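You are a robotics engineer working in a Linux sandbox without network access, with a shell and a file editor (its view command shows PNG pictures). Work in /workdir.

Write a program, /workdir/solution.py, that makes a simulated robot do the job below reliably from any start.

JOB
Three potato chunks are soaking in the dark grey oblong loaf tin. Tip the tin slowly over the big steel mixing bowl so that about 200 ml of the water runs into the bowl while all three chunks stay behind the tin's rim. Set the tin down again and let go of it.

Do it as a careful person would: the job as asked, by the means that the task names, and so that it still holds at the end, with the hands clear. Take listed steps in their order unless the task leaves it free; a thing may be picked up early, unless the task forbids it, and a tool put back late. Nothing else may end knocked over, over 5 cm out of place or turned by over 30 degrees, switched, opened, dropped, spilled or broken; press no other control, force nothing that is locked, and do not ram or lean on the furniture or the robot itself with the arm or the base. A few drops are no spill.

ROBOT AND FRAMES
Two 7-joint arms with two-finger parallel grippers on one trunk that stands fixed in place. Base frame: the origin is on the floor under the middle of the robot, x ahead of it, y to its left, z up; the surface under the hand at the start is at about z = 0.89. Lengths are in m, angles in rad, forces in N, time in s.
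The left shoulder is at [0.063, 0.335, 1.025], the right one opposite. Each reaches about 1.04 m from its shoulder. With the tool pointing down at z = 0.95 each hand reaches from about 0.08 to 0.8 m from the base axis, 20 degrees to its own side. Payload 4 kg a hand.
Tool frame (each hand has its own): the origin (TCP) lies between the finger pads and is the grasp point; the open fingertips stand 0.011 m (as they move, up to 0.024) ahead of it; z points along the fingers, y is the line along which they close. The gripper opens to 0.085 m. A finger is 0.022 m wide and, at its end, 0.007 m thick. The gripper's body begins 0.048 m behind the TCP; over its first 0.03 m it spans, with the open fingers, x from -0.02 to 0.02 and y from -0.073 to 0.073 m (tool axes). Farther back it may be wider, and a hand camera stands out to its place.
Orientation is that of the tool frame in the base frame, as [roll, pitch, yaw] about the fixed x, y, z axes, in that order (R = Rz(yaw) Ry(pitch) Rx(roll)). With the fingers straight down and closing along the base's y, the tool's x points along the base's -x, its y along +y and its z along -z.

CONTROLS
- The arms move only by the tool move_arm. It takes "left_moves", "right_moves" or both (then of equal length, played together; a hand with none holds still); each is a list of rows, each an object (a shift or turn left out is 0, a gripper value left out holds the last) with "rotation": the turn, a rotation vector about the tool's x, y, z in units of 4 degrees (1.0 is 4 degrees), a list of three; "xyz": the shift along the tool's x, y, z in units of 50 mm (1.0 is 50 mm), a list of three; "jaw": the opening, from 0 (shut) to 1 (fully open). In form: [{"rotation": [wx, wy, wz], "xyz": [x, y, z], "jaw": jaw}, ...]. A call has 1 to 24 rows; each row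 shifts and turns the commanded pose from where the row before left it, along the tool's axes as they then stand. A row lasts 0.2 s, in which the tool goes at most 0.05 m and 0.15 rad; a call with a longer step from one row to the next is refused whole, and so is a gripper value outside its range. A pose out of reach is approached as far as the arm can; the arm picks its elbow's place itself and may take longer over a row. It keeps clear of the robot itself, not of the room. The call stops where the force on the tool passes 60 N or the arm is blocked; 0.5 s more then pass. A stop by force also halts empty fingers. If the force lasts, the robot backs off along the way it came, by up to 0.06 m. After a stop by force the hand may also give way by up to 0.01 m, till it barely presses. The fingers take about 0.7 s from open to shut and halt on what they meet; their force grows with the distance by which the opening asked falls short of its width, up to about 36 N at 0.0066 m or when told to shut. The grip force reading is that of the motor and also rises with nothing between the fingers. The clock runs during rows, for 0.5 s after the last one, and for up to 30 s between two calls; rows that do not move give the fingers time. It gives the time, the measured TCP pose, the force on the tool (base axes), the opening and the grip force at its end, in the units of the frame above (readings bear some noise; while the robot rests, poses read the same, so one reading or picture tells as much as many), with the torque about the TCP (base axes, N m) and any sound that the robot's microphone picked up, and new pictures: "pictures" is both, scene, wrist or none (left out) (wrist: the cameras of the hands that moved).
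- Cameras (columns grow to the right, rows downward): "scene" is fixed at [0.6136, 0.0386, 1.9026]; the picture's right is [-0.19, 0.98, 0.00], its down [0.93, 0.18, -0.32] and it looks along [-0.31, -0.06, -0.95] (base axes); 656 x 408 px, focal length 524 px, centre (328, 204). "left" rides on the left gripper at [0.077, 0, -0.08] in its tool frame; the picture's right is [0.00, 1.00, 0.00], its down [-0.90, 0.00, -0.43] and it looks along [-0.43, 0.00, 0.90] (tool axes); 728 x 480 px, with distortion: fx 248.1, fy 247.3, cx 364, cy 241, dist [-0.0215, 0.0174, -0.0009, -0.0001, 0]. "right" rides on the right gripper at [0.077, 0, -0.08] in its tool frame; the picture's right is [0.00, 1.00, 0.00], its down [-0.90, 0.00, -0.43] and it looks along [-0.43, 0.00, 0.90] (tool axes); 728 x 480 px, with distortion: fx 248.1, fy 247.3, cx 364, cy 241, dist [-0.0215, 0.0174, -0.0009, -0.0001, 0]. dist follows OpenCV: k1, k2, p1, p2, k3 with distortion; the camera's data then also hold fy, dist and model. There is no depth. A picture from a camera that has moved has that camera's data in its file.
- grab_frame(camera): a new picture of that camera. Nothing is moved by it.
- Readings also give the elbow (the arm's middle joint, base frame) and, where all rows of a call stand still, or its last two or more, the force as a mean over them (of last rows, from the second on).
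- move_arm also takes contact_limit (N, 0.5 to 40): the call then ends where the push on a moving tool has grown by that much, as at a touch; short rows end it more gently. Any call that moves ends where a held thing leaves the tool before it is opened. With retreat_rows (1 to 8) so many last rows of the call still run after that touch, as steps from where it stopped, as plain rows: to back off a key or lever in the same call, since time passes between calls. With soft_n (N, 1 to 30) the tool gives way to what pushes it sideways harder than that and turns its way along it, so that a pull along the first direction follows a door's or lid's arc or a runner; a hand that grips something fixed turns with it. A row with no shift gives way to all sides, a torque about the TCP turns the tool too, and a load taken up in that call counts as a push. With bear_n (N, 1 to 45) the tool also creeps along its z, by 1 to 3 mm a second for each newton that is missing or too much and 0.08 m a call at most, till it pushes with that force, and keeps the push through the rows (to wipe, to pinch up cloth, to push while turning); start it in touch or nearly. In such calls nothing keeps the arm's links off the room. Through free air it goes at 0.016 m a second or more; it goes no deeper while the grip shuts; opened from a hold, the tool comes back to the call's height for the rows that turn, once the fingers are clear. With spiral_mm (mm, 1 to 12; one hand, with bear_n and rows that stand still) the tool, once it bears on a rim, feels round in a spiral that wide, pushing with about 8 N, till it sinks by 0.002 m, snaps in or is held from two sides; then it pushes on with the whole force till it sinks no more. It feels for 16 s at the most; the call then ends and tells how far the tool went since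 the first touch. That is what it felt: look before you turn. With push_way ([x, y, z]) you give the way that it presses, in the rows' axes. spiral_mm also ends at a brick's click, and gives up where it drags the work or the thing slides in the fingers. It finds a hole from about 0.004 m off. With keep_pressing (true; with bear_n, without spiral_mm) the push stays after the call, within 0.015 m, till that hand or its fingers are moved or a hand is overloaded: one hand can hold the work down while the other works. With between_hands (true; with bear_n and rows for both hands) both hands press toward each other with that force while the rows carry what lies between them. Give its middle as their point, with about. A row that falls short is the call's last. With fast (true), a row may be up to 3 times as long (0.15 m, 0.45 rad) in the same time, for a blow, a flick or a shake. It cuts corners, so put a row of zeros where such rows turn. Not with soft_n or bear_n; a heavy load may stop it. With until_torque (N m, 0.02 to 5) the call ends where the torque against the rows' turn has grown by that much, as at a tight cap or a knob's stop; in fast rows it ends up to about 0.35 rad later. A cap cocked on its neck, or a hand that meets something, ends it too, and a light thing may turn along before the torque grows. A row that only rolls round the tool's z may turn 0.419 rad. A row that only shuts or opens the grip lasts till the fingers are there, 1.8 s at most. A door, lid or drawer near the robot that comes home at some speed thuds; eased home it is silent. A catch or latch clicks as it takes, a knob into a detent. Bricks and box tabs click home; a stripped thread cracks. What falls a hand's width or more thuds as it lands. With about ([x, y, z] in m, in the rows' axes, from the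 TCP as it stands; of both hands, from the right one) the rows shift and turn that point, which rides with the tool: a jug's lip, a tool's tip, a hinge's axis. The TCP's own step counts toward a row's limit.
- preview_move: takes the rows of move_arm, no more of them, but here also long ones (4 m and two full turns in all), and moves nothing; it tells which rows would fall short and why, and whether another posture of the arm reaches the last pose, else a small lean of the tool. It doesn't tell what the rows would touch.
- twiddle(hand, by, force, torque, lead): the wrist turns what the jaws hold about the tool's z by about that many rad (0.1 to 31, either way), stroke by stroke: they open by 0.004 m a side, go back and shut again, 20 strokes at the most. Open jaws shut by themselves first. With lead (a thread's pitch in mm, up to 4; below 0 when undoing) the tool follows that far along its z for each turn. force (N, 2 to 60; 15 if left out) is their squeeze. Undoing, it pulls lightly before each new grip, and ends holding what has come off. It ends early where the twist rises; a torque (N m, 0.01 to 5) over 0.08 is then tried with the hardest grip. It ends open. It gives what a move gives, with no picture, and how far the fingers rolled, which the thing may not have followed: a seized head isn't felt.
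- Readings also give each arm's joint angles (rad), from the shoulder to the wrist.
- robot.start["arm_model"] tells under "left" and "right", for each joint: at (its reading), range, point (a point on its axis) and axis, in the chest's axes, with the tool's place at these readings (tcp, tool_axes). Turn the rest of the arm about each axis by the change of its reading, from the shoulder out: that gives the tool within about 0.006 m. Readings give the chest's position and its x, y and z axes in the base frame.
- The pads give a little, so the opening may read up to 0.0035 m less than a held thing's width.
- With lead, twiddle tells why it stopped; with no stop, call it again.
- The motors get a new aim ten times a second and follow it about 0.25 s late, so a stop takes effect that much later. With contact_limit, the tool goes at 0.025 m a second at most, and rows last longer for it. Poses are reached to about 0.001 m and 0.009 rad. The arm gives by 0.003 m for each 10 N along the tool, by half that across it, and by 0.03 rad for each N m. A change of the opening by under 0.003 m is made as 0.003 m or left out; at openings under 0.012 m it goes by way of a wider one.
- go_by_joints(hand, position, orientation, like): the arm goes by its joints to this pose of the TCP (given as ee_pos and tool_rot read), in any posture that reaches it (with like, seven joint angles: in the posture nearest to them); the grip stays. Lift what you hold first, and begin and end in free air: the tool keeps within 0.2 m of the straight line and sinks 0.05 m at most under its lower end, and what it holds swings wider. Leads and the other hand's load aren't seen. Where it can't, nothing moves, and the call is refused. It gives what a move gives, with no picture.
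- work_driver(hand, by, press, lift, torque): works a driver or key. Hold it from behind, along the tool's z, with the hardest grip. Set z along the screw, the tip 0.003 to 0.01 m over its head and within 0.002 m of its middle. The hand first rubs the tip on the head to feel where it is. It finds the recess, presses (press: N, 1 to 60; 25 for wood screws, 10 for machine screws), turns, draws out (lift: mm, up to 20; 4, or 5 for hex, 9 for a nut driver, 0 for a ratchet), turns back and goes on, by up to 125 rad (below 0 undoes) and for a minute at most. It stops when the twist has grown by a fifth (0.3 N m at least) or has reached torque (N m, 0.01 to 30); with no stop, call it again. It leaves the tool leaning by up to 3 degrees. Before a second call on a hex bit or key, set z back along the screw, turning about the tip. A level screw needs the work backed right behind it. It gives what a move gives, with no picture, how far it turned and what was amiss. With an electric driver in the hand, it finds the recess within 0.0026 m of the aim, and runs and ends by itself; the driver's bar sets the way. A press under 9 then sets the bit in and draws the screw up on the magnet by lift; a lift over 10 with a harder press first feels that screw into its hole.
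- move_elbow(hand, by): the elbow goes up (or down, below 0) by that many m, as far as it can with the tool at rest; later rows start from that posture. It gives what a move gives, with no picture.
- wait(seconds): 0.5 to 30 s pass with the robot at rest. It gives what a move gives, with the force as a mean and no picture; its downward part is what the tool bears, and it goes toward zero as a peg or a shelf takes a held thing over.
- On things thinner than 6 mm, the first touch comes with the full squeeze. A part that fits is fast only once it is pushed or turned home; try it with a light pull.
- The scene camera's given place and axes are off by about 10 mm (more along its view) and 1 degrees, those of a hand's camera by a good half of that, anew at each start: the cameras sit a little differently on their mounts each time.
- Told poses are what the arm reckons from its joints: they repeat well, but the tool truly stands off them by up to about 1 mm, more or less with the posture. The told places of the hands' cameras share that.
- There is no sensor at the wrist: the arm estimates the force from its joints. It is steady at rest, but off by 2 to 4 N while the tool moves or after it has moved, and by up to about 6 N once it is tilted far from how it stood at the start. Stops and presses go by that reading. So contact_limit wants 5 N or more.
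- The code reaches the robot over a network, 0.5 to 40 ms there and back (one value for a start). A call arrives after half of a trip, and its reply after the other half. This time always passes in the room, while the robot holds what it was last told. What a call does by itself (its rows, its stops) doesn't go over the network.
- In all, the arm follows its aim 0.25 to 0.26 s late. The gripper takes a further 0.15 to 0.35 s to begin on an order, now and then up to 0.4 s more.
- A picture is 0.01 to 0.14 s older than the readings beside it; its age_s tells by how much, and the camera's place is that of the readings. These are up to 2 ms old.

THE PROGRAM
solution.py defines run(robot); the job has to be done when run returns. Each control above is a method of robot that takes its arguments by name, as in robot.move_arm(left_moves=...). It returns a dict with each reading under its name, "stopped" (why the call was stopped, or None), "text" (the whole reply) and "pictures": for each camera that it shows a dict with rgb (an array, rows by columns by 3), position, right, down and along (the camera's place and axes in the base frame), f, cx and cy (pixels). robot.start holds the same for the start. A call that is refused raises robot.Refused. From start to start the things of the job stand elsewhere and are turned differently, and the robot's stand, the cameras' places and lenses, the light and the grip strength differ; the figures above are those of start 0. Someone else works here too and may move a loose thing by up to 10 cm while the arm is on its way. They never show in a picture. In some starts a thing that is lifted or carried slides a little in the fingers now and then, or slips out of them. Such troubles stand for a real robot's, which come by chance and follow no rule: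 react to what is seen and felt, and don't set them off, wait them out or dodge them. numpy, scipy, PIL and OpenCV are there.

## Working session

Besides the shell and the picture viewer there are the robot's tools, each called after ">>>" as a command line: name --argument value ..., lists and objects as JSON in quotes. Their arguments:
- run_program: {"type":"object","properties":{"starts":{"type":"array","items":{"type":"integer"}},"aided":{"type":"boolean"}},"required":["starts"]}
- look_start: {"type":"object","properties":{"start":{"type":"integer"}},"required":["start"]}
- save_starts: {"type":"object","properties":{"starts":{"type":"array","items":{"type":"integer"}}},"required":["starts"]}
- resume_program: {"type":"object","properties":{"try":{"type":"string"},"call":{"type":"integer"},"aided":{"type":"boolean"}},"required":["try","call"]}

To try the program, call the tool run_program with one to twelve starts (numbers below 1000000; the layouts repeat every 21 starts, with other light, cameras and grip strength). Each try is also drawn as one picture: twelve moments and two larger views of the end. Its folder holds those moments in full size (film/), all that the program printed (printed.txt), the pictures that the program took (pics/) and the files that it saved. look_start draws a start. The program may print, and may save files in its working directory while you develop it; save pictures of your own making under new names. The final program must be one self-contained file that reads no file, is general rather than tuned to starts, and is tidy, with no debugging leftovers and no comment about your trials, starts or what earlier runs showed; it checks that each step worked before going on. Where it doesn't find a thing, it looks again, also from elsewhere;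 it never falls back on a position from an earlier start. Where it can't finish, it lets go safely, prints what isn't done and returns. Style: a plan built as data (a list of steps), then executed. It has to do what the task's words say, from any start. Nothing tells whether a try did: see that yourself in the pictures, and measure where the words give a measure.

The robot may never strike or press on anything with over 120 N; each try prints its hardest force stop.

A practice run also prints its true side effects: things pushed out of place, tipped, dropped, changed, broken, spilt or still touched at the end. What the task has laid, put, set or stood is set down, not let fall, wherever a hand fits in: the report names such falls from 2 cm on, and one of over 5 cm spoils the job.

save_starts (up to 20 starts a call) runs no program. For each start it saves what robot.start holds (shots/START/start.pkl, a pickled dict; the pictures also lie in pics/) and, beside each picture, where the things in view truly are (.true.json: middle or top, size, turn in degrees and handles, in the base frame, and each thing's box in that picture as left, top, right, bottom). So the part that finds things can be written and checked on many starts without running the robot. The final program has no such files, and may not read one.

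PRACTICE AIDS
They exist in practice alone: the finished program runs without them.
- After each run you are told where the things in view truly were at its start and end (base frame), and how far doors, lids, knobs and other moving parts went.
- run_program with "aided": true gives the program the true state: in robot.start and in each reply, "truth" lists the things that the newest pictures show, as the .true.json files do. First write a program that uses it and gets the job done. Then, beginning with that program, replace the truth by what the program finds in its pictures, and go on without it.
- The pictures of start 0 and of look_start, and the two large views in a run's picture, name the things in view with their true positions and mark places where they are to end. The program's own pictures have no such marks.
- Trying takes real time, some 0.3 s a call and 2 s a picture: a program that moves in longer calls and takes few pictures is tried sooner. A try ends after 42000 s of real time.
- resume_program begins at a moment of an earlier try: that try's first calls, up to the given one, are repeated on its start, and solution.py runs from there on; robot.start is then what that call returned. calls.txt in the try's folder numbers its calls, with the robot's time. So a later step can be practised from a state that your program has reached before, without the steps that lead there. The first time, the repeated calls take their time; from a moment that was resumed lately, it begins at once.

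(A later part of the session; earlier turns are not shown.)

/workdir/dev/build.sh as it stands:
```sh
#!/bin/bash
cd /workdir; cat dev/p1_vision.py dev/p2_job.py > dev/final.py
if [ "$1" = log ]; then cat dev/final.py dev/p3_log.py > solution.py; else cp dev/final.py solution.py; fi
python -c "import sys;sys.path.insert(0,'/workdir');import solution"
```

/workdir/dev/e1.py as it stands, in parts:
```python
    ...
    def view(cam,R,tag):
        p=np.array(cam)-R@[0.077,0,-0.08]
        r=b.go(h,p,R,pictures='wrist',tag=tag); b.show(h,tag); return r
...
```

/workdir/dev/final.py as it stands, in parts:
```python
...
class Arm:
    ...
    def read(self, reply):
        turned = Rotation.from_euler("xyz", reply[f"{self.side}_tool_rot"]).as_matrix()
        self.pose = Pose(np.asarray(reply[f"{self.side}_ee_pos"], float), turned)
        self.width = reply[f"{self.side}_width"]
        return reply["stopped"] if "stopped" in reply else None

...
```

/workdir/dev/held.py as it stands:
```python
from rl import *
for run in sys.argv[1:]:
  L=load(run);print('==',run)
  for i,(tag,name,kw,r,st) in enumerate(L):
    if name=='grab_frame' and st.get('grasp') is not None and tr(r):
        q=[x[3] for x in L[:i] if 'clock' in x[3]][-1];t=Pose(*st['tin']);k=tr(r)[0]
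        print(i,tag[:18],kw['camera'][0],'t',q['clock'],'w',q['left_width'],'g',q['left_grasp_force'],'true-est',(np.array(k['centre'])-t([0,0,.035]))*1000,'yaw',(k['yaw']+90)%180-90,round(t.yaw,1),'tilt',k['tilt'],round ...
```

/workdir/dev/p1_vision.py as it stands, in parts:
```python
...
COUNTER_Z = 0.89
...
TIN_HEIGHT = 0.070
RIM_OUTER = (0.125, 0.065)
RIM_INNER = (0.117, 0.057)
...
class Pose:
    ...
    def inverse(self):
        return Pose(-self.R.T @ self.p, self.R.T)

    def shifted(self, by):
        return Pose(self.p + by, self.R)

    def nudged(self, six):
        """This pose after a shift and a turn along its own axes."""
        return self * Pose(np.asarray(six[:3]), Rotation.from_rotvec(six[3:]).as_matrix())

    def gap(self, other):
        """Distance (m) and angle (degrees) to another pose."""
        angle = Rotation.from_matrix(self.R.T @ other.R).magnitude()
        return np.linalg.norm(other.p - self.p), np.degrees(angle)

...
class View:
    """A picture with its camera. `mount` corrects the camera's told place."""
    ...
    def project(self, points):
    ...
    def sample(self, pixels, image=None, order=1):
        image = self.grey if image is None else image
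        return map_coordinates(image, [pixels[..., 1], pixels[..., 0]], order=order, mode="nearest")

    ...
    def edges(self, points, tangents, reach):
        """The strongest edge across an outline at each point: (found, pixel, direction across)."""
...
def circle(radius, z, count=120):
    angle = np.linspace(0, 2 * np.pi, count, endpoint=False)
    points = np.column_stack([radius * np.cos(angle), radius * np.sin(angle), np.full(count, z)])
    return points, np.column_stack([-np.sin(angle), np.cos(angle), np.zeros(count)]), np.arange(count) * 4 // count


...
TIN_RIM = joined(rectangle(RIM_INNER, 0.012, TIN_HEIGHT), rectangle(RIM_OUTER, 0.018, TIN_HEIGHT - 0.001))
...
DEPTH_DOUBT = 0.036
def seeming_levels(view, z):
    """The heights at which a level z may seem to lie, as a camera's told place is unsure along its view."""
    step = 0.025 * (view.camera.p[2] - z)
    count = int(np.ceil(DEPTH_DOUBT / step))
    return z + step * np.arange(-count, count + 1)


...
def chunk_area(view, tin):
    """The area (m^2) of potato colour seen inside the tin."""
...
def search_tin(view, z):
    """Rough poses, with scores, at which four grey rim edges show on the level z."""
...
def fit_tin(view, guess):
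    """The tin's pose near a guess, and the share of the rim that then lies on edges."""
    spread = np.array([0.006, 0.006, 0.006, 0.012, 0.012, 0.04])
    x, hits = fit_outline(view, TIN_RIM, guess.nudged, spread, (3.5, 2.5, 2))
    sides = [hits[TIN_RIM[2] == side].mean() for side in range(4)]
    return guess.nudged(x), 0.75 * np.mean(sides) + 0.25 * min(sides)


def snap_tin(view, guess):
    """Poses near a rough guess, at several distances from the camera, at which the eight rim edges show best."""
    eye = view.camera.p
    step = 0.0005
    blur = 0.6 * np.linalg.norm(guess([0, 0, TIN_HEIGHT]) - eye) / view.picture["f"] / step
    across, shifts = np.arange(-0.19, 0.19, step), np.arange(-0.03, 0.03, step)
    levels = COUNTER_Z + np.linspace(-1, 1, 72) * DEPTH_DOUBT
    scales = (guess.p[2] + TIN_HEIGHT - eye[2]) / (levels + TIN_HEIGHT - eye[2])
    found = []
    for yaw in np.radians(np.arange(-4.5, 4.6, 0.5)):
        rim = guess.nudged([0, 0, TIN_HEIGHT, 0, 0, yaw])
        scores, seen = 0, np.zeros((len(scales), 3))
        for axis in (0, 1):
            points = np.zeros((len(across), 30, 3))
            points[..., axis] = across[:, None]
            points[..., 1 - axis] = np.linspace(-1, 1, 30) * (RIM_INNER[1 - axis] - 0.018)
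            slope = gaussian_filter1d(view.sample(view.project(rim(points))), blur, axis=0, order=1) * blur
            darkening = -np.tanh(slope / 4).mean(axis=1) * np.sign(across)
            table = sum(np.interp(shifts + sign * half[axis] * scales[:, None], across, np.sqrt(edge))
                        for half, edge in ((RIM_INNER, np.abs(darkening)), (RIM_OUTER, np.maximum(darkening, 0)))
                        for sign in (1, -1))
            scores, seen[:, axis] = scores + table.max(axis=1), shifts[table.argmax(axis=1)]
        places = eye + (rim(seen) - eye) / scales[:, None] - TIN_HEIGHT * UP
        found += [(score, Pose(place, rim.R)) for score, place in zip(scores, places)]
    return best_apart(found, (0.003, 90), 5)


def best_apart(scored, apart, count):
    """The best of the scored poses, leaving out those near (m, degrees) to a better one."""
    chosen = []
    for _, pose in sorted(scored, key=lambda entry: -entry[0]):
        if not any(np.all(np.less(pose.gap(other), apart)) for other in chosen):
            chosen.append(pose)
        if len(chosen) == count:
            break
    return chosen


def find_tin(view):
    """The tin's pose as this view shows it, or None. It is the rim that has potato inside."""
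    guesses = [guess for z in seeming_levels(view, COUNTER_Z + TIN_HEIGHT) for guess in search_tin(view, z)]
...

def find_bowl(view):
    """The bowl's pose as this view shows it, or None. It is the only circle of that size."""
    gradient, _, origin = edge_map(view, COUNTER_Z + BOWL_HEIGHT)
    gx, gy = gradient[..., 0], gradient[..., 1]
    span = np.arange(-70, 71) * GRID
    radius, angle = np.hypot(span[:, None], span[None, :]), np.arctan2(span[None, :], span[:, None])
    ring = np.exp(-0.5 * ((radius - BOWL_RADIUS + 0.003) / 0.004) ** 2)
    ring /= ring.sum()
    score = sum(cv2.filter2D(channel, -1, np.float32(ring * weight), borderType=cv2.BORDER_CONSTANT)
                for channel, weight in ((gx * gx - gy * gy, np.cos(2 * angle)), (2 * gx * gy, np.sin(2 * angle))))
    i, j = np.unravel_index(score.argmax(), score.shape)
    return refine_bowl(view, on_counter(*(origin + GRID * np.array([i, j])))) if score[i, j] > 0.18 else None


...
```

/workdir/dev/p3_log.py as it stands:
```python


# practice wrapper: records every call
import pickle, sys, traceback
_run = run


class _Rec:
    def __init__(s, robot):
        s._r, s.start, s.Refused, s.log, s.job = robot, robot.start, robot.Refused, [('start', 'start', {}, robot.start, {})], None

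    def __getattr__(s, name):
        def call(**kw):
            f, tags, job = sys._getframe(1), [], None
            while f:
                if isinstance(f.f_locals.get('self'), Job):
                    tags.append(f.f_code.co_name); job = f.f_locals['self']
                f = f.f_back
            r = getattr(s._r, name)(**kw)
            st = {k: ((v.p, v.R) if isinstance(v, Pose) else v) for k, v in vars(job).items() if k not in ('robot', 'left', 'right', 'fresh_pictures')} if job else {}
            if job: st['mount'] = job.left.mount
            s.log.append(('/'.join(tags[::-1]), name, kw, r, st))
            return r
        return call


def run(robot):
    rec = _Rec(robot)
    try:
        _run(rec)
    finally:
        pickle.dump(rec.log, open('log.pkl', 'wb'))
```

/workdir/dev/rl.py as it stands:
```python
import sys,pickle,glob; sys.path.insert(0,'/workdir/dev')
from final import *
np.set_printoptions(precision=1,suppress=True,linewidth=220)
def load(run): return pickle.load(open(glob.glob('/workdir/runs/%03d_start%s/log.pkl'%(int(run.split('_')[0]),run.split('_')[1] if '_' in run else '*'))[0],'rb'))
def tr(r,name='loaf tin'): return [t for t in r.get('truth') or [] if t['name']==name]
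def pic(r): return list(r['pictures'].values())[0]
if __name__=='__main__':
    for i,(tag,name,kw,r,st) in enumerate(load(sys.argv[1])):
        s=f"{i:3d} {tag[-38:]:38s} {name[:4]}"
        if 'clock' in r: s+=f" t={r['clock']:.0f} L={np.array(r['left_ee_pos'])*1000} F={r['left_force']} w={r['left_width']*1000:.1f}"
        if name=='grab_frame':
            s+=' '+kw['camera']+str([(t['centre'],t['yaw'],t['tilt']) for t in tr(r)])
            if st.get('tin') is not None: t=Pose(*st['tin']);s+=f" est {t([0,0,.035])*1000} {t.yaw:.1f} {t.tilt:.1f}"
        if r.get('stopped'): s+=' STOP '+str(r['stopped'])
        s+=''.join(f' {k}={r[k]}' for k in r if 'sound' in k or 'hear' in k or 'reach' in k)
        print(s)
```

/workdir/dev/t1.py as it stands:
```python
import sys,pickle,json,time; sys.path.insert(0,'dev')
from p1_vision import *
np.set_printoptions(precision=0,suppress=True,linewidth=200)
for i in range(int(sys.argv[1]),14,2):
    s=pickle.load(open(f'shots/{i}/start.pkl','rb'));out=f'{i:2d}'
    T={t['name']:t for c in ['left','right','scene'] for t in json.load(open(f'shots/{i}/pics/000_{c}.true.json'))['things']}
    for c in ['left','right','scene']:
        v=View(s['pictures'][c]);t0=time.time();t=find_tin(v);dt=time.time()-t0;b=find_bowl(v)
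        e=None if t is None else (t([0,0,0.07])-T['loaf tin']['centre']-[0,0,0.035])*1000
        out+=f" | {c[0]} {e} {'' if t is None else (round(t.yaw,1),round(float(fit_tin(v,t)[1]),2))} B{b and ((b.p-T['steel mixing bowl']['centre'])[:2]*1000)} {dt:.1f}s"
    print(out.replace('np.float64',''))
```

```bash
cd /workdir; (python dev/t1.py 0 > dev/o0 & python dev/t1.py 1 > dev/o1; wait; cat dev/o0 dev/o1 | sort -n)
```

```text
 0 | l [5. 0. 6.] ((-0.2), 0.79) B[ 5. -3.] 5.6s | r [-2.  5. -5.] ((0.0), 0.95) B[-4.  4.] 4.6s | s [  3.  -9. -14.] ((-1.3), 1.0) B[-2. -7.] 2.1s
 1 | l [-4. -3.  1.] ((0.7), 0.85) B[-2.  1.] 4.6s | r [ -4. -11.  -1.] ((-0.6), 0.72) B[-5. -5.] 5.9s | s [5. 5. 0.] ((-0.4), 0.66) B[-0.  5.] 3.2s
 2 | l [-2.  4.  1.] ((0.3), 0.93) B[-4. 11.] 4.2s | r [  1.  -3. -12.] ((0.3), 0.85) B[ 2. -3.] 4.0s | s [  0. -19.  13.] ((-0.2), 1.0) B[  0. -18.] 1.9s
 3 | l [-1.  2. 12.] ((-0.3), 0.99) B[  6. -11.] 3.9s | r [  6.   3. -15.] ((-0.0), 0.86) B[4. 2.] 3.7s | s [10. -4.  1.] ((-0.2), 0.78) B[8. 4.] 2.5s
 4 | l [-0. -4. 13.] ((-0.2), 0.84) B[  1. -12.] 4.4s | r [-2.  4. -3.] ((0.1), 0.88) B[-3.  2.] 3.5s | s [-12.   3.   2.] ((-0.3), 1.0) B[-12.   1.] 1.4s
 5 | l [-1. -3.  1.] ((-0.6), 0.78) B[-5. -1.] 5.4s | r [-3. -0.  8.] ((0.5), 0.7) B[-1.  2.] 5.2s | s [  3.  -5. -16.] ((0.0), 0.93) B[2. 2.] 1.2s
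 6 | l [-11.   2.  15.] ((0.6), 0.71) B[-15.  -2.] 5.7s | r [-2.  1. 11.] ((0.2), 0.76) B[-3.  3.] 4.7s | s [-13.   4. -12.] ((0.0), 0.89) B[-12.   4.] 1.5s
 7 | l [-5.  3. 14.] ((0.1), 0.73) B[-4.  5.] 5.2s | r [-0. -6.  8.] ((-0.3), 0.72) B[-5. -4.] 5.7s | s [  3.   8. -13.] ((-1.6), 0.79) B[-6.  8.] 1.2s
 8 | l [-6. -2. -1.] ((-0.1), 1.0) B[-8.  1.] 4.2s | r [-4. -1. -6.] ((0.4), 0.86) B[-4. -2.] 4.4s | s [ 9. -6. 15.] ((0.2), 0.76) B[10. -4.] 3.1s
 9 | l [-3. -2. -3.] ((-0.7), 0.81) B[-7. -1.] 3.8s | r [ 8. -4. -7.] ((0.0), 0.74) B[ 6. -4.] 5.9s | s [-14.   8.   4.] ((-0.0), 0.72) B[-13.  15.] 2.8s
10 | l [-1.  5.  3.] ((0.1), 0.79) B[-2.  7.] 5.3s | r [-4. -0. 14.] ((-0.1), 0.82) B[-5. -0.] 4.2s | s [-1. -4. 10.] ((0.9), 0.77) B[ 5. -3.] 2.9s
11 | l [-0.  0. 10.] ((-0.5), 0.85) B[-4.  1.] 4.1s | r [6. 0. 8.] ((-0.0), 0.95) B[ 1. -0.] 4.2s | s [  4. -20. -12.] ((1.0), 1.0) B[  9. -18.] 2.0s
12 | l [ 2. -0. 10.] ((-0.2), 0.82) B[ 1. -5.] 4.1s | r [-9. -5.  9.] ((0.7), 0.95) B[-5. -4.] 3.9s | s [ 14.  -2. -19.] ((-0.4), 0.74) B[13.  1.] 1.9s
13 | l [-4. -3.  3.] ((-0.1), 0.85) B[-7. -0.] 4.0s | r [ 4. -3.  4.] ((0.5), 0.58) B[-0. -3.] 5.5s | s [23. -3. -2.] ((-0.7), 0.82) B[19.  1.] 1.3s
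```

```bash
cd /workdir/dev && python held.py 8_3 | cut -c1-150; python - <<'E'
from rl import *
ims=[]
for run,idx in (('9_4',(16,19,25,30,34,45)),('8_3',None)):
    L=load(run)
    if idx is None: idx=[i for i,(tag,name,kw,r,st) in enumerate(L) if name=='grab_frame' and kw['camera']=='left' and st.get('grasp') is not None][-3:]
    for i in idx:
        im=(255*(pic(L[i][3])['rgb'][:,:,::-1]/255.)**0.8).astype(np.uint8).copy();cv2.putText(im,f'{run}:{i} {L[i][0]}',(5,16),0,0.5,(0,255,255),1);ims.append(cv2.resize(im,None,fx=.75,fy=.75,interpolation=cv2.INTER_AREA))
cv2.imwrite('m.png',np.vstack([np.hstack(ims[i:i+3]) for i in range(0,len(ims),3)]))
E
```

```text
== 8_3
```

View /workdir/dev/m.png

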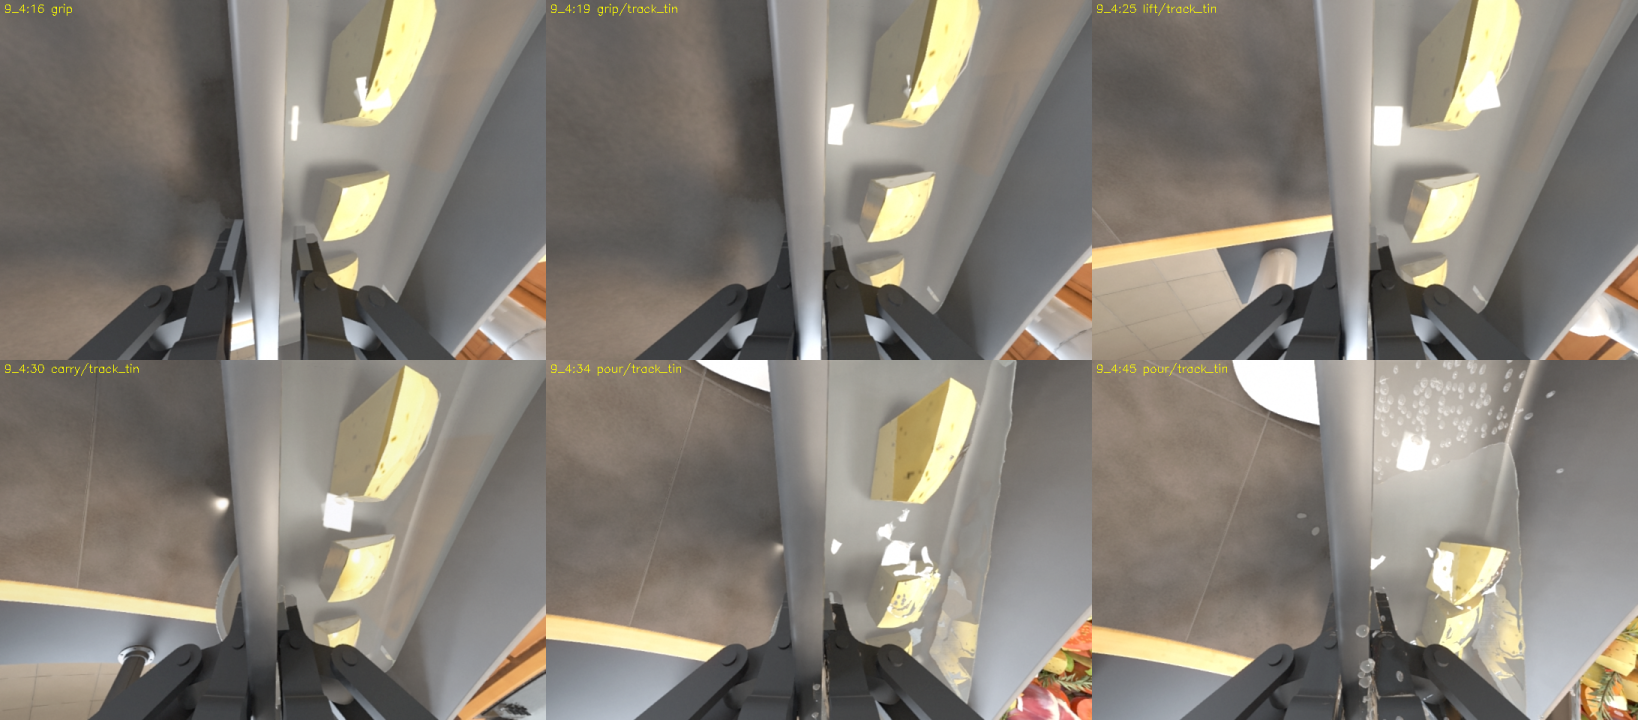

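```bash
cd /workdir/dev && python held.py 7_1 7_5 | cut -c1-150; python - <<'E'
from rl import *
ims=[]
for run,idx in (('9_4',(3,26,31,38,48,70)),):
    L=load(run)
    for i in idx:
        im=(255*(pic(L[i][3])['rgb'][:,:,::-1]/255.)**0.8).astype(np.uint8).copy();cv2.putText(im,f'{run}:{i} {L[i][0]}',(5,16),0,0.5,(0,255,255),1);ims.append(im)
cv2.imwrite('m.png',np.vstack([np.hstack(ims[i:i+2]) for i in range(0,len(ims),2)]))
E
```

```text
== 7_1
19 grip/track_tin l t 38.8 w 0.0079 g 26.4 true-est [-0.3 -1.   0. ] yaw 0.0 0.8 tilt 0 0.0
22 lift/track_tin l t 41.5 w 0.0079 g 27.2 true-est [0.2 0.3 0.8] yaw 1.0 1.1 tilt 0 0.3
25 lift/track_tin l t 47.4 w 0.0079 g 26.9 true-est [-0.3 -0.6 -1.5] yaw 1.0 1.1 tilt 1 0.1
26 carry r t 47.4 w 0.0079 g 26.9 true-est [-0.2 -0.6 -1.3] yaw 1.0 1.1 tilt 1 0.1
29 carry/track_tin l t 53.6 w 0.0088 g 25.6 true-est [-2.4 -2.  -4. ] yaw 24.0 24.7 tilt 4 0.4
30 carry r t 53.6 w 0.0088 g 25.6 true-est [-2.4 -2.  -3.6] yaw 24.0 24.7 tilt 4 0.4
33 pour/track_tin l t 60.3 w 0.0088 g 26.1 true-est [-1.5 -0.6 -4.2] yaw 24.0 24.7 tilt 12 15.1
37 pour r t 76.5 w 0.0088 g 26.0 true-est [-0.8 -0.2 -4.9] yaw 23.0 24.0 tilt 19 22.1
39 pour/track_tin l t 77.7 w 0.0088 g 26.0 true-est [-0.8 -0.2 -4.9] yaw 23.0 24.0 tilt 19 22.1
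42 pour r t 87.3 w 0.0088 g 26.0 true-est [-0.8 -1.  -5.3] yaw 23.0 23.6 tilt 20 23.2
44 pour/track_tin l t 88.5 w 0.0088 g 25.9 true-est [-0.8 -1.  -5.3] yaw 23.0 23.6 tilt 20 23.2
47 pour r t 97.3 w 0.0088 g 25.7 true-est [-1.  -0.7 -4.2] yaw 23.0 23.5 tilt 20 23.9
51 level/track_tin l t 107.4 w 0.0088 g 25.6 true-est [-2.1 -1.9 -4.5] yaw 24.0 24.5 tilt 4 0.2
55 set_down/track_tin l t 118.0 w 0.0088 g 25.9 true-est [-3.9 -0.8 -5.6] yaw 0.0 0.8 tilt 7 0.2
59 set_down/track_tin l t 123.2 w 0.0088 g 25.9 true-est [ -0.8  -0.7 -11.5] yaw 0.0 0.5 tilt 0 1.2
== 7_5
19 grip/track_tin l t 40.3 w 0.0081 g 35.5 true-est [ 0.2 -1.   0. ] yaw 0.0 -0.5 tilt 0 0.0
22 lift/track_tin l t 42.9 w 0.0084 g 35.8 true-est [ 0.  -0.3  0.8] yaw 0.0 -0.6 tilt 1 0.8
25 lift/track_tin l t 49.0 w 0.0084 g 35.9 true-est [ 0.1  0.3 -0.9] yaw 0.0 -0.7 tilt 1 0.1
26 carry r t 49.0 w 0.0084 g 35.9 true-est [ 0.1  0.3 -0.8] yaw 0.0 -0.7 tilt 1 0.1
29 carry/track_tin l t 55.8 w 0.0084 g 35.3 true-est [ 0.3  0.2 -0.4] yaw 25.0 24.9 tilt 1 0.2
30 carry r t 55.8 w 0.0084 g 35.3 true-est [ 0.4  0.1 -0.1] yaw 25.0 24.9 tilt 1 0.3
33 pour/track_tin l t 62.2 w 0.0084 g 36.0 true-est [-0.7 -1.  -2. ] yaw 25.0 25.0 tilt 12 14.3
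37 pour r t 78.0 w 0.0084 g 36.1 true-est [-1.6 -0.8 -2.1] yaw 24.0 23.8 tilt 18 20.8
39 pour/track_tin l t 79.1 w 0.0084 g 35.8 true-est [-1.6 -0.8 -2.1] yaw 24.0 23.8 tilt 18 20.8
42 pour r t 88.6 w 0.0084 g 35.7 true-est [-1.  -0.8 -2. ] yaw 25.0 24.3 tilt 19 22.1
44 pour/track_tin l t 89.7 w 0.0084 g 35.7 true-est [-1.  -0.8 -2. ] yaw 24.0 24.3 tilt 19 22.1
47 pour r t 98.6 w 0.0084 g 35.9 true-est [-1.4 -1.1 -1.8] yaw 24.0 23.6 tilt 20 22.5
49 pour/track_tin l t 99.8 w 0.0084 g 35.4 true-est [-1.4 -1.1 -1.8] yaw 24.0 23.6 tilt 20 22.5
52 pour r t 111.2 w 0.0084 g 36.3 true-est [-0.9 -1.  -1.8] yaw 24.0 23.6 tilt 22 24.6
56 level/track_tin l t 121.7 w 0.0084 g 35.5 true-est [-2.1 -1.8 -1.9] yaw 25.0 24.7 tilt 3 0.1
60 set_down/track_tin l t 132.8 w 0.0084 g 35.7 true-est [-4.5 -0.2 -2.8] yaw -1.0 -0.4 tilt 7 0.2
64 set_down/track_tin l t 138.3 w 0.0084 g 35.5 true-est [ -2.3   0.7 -12.6] yaw -1.0 -1.0 tilt 0 1.7
```

View /workdir/dev/m.png

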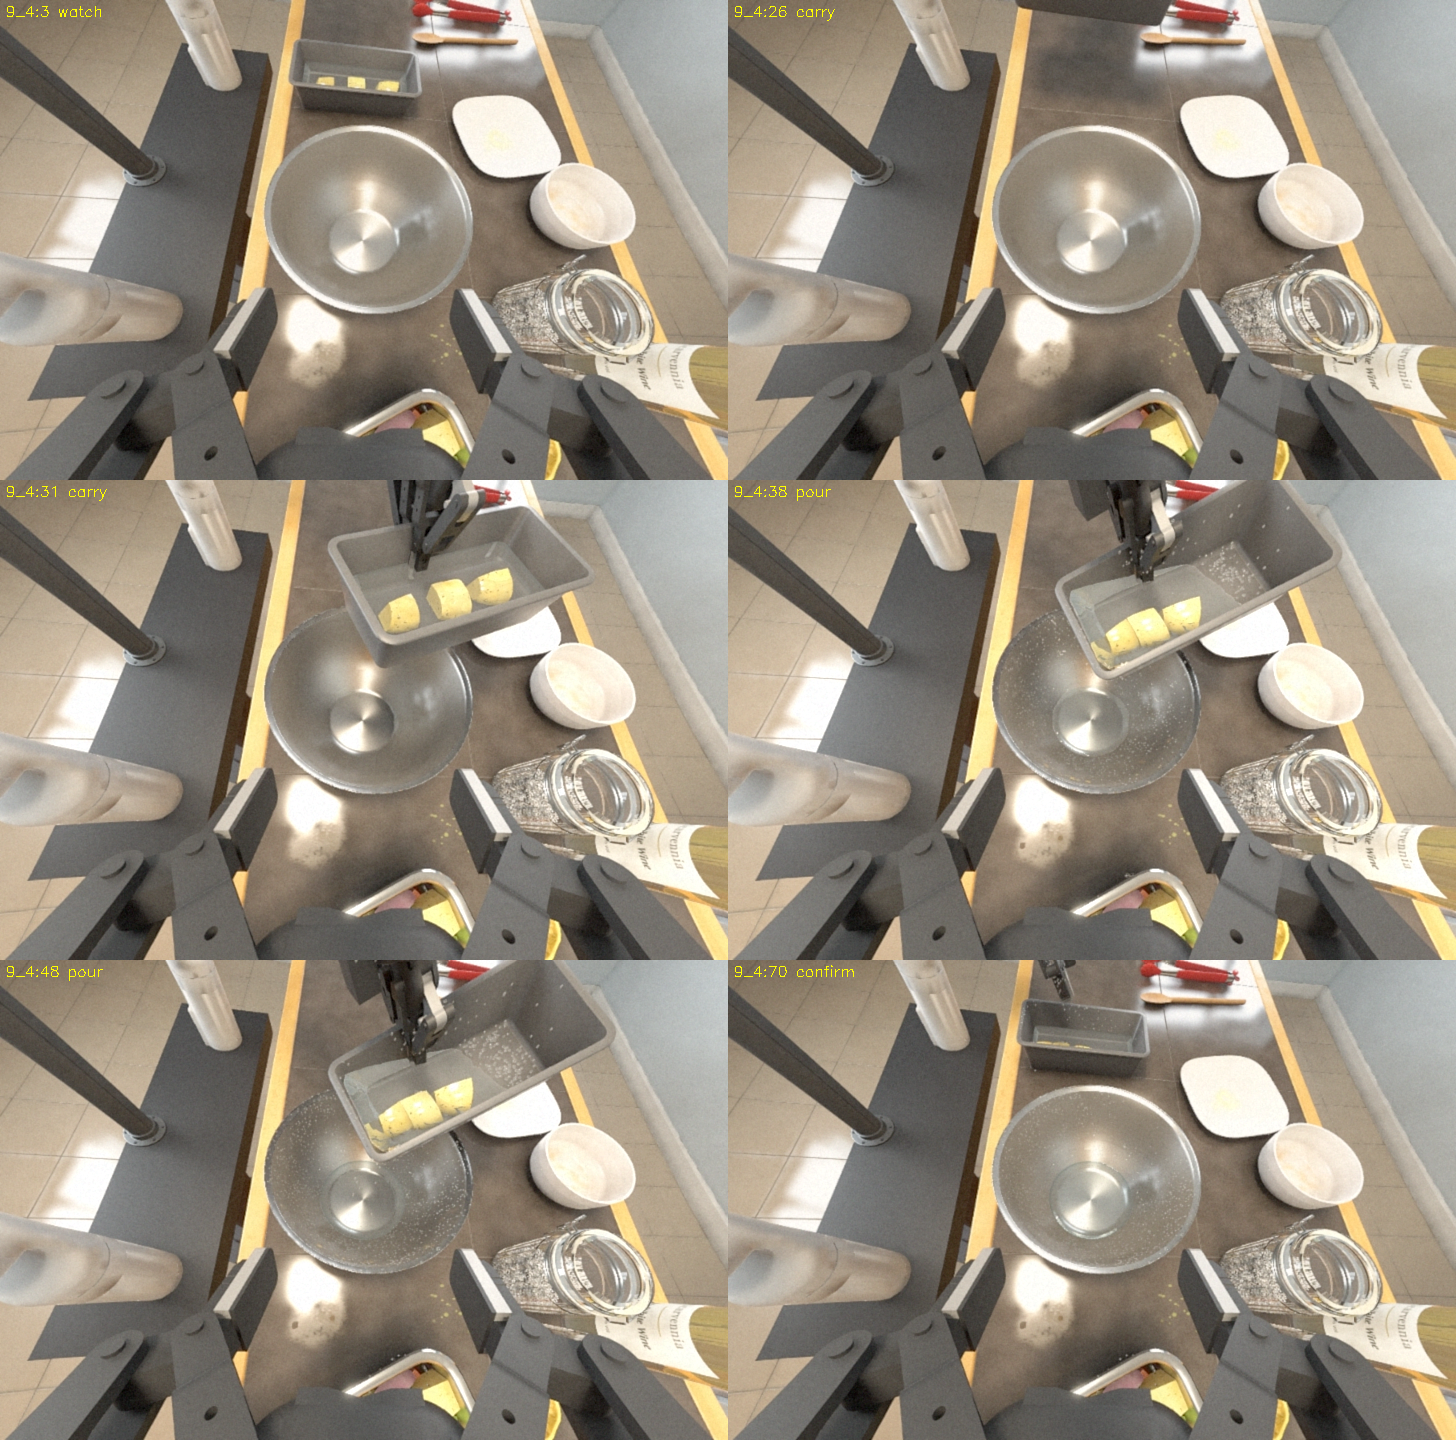

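```bash
cd /workdir/dev && python - <<'E'
s=open('p1_vision.py').read()
a=s.index('def snap_tin(view');b=s.index('def find_bowl(view):')
s=s[:a]+'''def snap_tin(view, guess):
    """Scored poses, turned like the guess and at several distances, at which the eight rim edges show best."""
    eye, rim = view.camera.p, guess.nudged([0, 0, TIN_HEIGHT, 0, 0, 0])
    distance = np.linalg.norm(rim.p - eye)
    step = 0.0005
    blur = 0.6 * distance / view.picture["f"] / step
    across, shifts = np.arange(-0.19, 0.19, step), np.arange(-0.03, 0.03, step)
    scales = 1 / (1 + np.linspace(-1, 1, 72) * DEPTH_DOUBT / distance)
    scores, seen = 0, np.zeros((len(scales), 3))
    for axis in (0, 1):
        points = np.zeros((len(across), 30, 3))
        points[..., axis] = across[:, None]
        points[..., 1 - axis] = np.linspace(-1, 1, 30) * (RIM_INNER[1 - axis] - 0.018)
        slope = gaussian_filter1d(view.sample(view.project(rim(points))), blur, axis=0, order=1) * blur
        darkening = -np.tanh(slope / 4).mean(axis=1) * np.sign(across)
        table = sum(np.interp(shifts + sign * half[axis] * scales[:, None], across, np.sqrt(edge))
                    for half, edge in ((RIM_INNER, np.abs(darkening)), (RIM_OUTER, np.maximum(darkening, 0)))
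                    for sign in (1, -1))
        scores, seen[:, axis] = scores + table.max(axis=1), shifts[table.argmax(axis=1)]
    shifts = eye + (rim(seen) - eye) / scales[:, None] - rim.p
    return [(score, guess.shifted(shift)) for score, shift in zip(scores, shifts)]


def best_apart(scored, apart, count):
    """The best of the scored poses, leaving out those near (m, degrees) to a better one."""
    chosen = []
    for _, pose in sorted(scored, key=lambda entry: -entry[0]):
        if not any(np.all(np.less(pose.gap(other), apart)) for other in chosen):
            chosen.append(pose)
        if len(chosen) == count:
            break
    return chosen


def match_tin(view, guesses):
    """The best fit of the rim near any of the guesses, and the share of it that lies on edges."""
    starts = best_apart([entry for guess in guesses for entry in snap_tin(view, guess)], (0.003, 3), 6)
    return max((fit_tin(view, start) for start in starts), key=lambda fit: fit[1])


def find_tin(view):
    """The standing tin's pose as this view shows it, or None. It is the rim that has potato inside."""
    guesses = [guess for z in seeming_levels(view, COUNTER_Z + TIN_HEIGHT) for guess in search_tin(view, z)]
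    best, best_share = None, 0.55
    for guess in best_apart(guesses, (0.02, 2), 8):
        if best_share < 0.8 and 0.0012 < chunk_area(view, guess) < 0.008:
            sight = guess([0, 0, TIN_HEIGHT]) - view.camera.p
            guess = guess.shifted(sight / sight[2] * (COUNTER_Z - guess.p[2]))
            yaws = np.radians(np.arange(-4.5, 4.6, 0.5))
            tin, share = match_tin(view, [guess.nudged([0, 0, 0, 0, 0, yaw]) for yaw in yaws])
            if share > best_share:
                best, best_share = tin, share
    return best


'''+s[b:]
open('p1_vision.py','w').write(s)
E
./build.sh log; cd /workdir/dev; cat > u5.py <<'E'
from rl import *
import time
def held_views(run):
    L=load(run)
    for i,(tag,name,kw,r,st) in enumerate(L):
        if name=='grab_frame' and kw['camera']=='right' and st.get('tin') is not None and ('pour' in tag or 'confirm' in tag or (tag=='carry' and st['tin'][0][1]<0.05)):
            yield i,tag,View(pic(r)),Pose(*st['tin']),tr(r)
if __name__=='__main__':
  ims=[]
  for run in sys.argv[1:]:
    for i,tag,v,t,k in held_views(run):
        t0=time.time()
        p,sh=match_tin(v,[t.nudged([0,0,0,0,a,0]) for a in np.radians(np.arange(-10,10.1,1))])
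        d=t.inverse()*p
        print(run,i,tag,f'{time.time()-t0:.1f}s sh {sh:.2f}','d',(p([0,0,.07])-t([0,0,.07]))*1000,Rotation.from_matrix(d.R).as_rotvec(degrees=True),f'tilt est {t.tilt:.1f} fit {p.tilt:.1f} true',k and k[0]['tilt'],flush=True)
        im=cv2.resize(v.rgb[:,:,::-1],None,fx=2,fy=2,interpolation=cv2.INTER_CUBIC)
        for q in v.project(p(TIN_RIM[0]))[::3]: cv2.circle(im,tuple(np.rint(q*2+.5).astype(int)),1,(0,0,255),-1)
        cv2.putText(im,f'{run}:{i}',(570,20),0,.6,(0,255,255));cv2.imwrite(f'/tmp/h_{run}_{i}.png',im[:440,560:1280])
E
python u5.py 6_0 7_1 7_3 > o0 & python u5.py 7_5 9_4 > o1; wait; cat o0 o1
```

```text
6_0 28 carry 0.2s sh 0.86 d [ 1.7  4.6 -0.9] [ 0.1 -0.6 -0.4] tilt est 2.9 fit 3.0 true 3
6_0 36 pour 0.3s sh 0.72 d [ 3.6  4.6 -5.3] [-0.9 -4.2  0.7] tilt est 19.7 fit 23.6 true 23
6_0 57 confirm 0.2s sh 0.73 d [ -0.1 -17.3  15.7] [-1.2  0.1  0.2] tilt est 0.0 fit 1.2 true 0
7_1 30 carry 0.3s sh 0.69 d [-2.9  3.9 -8.1] [ 1.   4.8 -0.6] tilt est 0.4 fit 4.9 true 4
7_1 37 pour 0.3s sh 0.78 d [-1.3  6.  -9.3] [ 1.6  4.4 -1. ] tilt est 22.1 fit 18.5 true 19
7_1 42 pour 0.3s sh 0.78 d [-0.8  6.  -9.1] [ 1.3  4.5 -1.1] tilt est 23.2 fit 19.4 true 20
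7_1 47 pour 0.3s sh 0.78 d [-1.2  5.7 -8.2] [ 0.7  5.2 -0.7] tilt est 23.9 fit 19.2 true 20
7_1 68 confirm 0.2s sh 0.71 d [-10.4  -6.2   3.5] [-1.1  0.2 -0.9] tilt est 0.0 fit 1.1 true 0
7_3 30 carry 0.3s sh 0.80 d [  5.4   6.7 -13. ] [ 0.7  0.1 -0. ] tilt est 0.2 fit 0.9 true 1
7_3 38 pour 0.3s sh 0.73 d [  5.6   7.6 -13.5] [ 0.4  0.4 -0.1] tilt est 22.9 fit 22.6 true 23
7_3 43 pour 0.2s sh 0.77 d [  6.2   7.6 -14. ] [ 0.6  0.5 -0. ] tilt est 24.8 fit 24.5 true 25
7_3 48 pour 0.2s sh 0.79 d [  6.2   7.4 -13.6] [ 0.5  0.4 -0.1] tilt est 25.2 fit 25.0 true 25
7_3 69 confirm 0.2s sh 0.76 d [ 1.1 -6.1 -3. ] [-0.8 -0.   0. ] tilt est 0.0 fit 0.8 true 0
7_5 30 carry 0.3s sh 0.81 d [-0.7 -4.1  3.1] [-0.4  0.3  0.8] tilt est 0.3 fit 0.6 true 1
7_5 37 pour 0.3s sh 0.67 d [-0.9 -5.7  4.7] [-1.7  2.  -0. ] tilt est 20.8 fit 18.4 true 18
7_5 42 pour 0.3s sh 0.79 d [-0.4 -3.5  1.1] [0.4 2.5 0.2] tilt est 22.1 fit 19.8 true 19
7_5 47 pour 0.3s sh 0.66 d [ 0.  -2.2 -2. ] [1.3 4.1 0.8] tilt est 22.5 fit 19.0 true 20
7_5 52 pour 0.3s sh 0.74 d [-0.2 -3.4  1.3] [0.2 2.9 0.5] tilt est 24.6 fit 21.9 true 22
7_5 73 confirm 0.2s sh 0.85 d [-1.3 -4.  -0.1] [ 0.1 -0.3  0.9] tilt est 0.0 fit 0.3 true 0
9_4 31 carry 0.2s sh 0.81 d [0.5 2.4 0.6] [ 0.4 -0.7 -0.2] tilt est 0.4 fit 0.6 true 0
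9_4 38 pour 0.2s sh 0.70 d [ 0.9  4.7 -0.9] [ 0.3 -0.7 -0.4] tilt est 20.4 fit 21.1 true 20
9_4 43 pour 0.3s sh 0.69 d [ 1.1  3.9 -0.5] [ 0.3 -1.  -0.6] tilt est 20.9 fit 21.9 true 21
9_4 48 pour 0.3s sh 0.73 d [ 1.1  3.7 -0.5] [ 0.3 -1.  -0.6] tilt est 21.3 fit 22.3 true 21
9_4 70 confirm 0.2s sh 0.72 d [ -6.5 -32.9  23.9] [ 1.5 -0.3 -0. ] tilt est 0.0 fit 1.5 true 0
```

```bash
cd /workdir/dev && python - <<'E'
import cv2,numpy as np
n=['7_1_30','7_1_47','7_5_37','7_5_47','9_4_31','9_4_43']
I=[cv2.imread(f'/tmp/h_{a}.png') for a in n]
cv2.imwrite('m.png',np.vstack([np.hstack(I[i:i+2]) for i in range(0,6,2)]))
E
```

```text
(no output)
```

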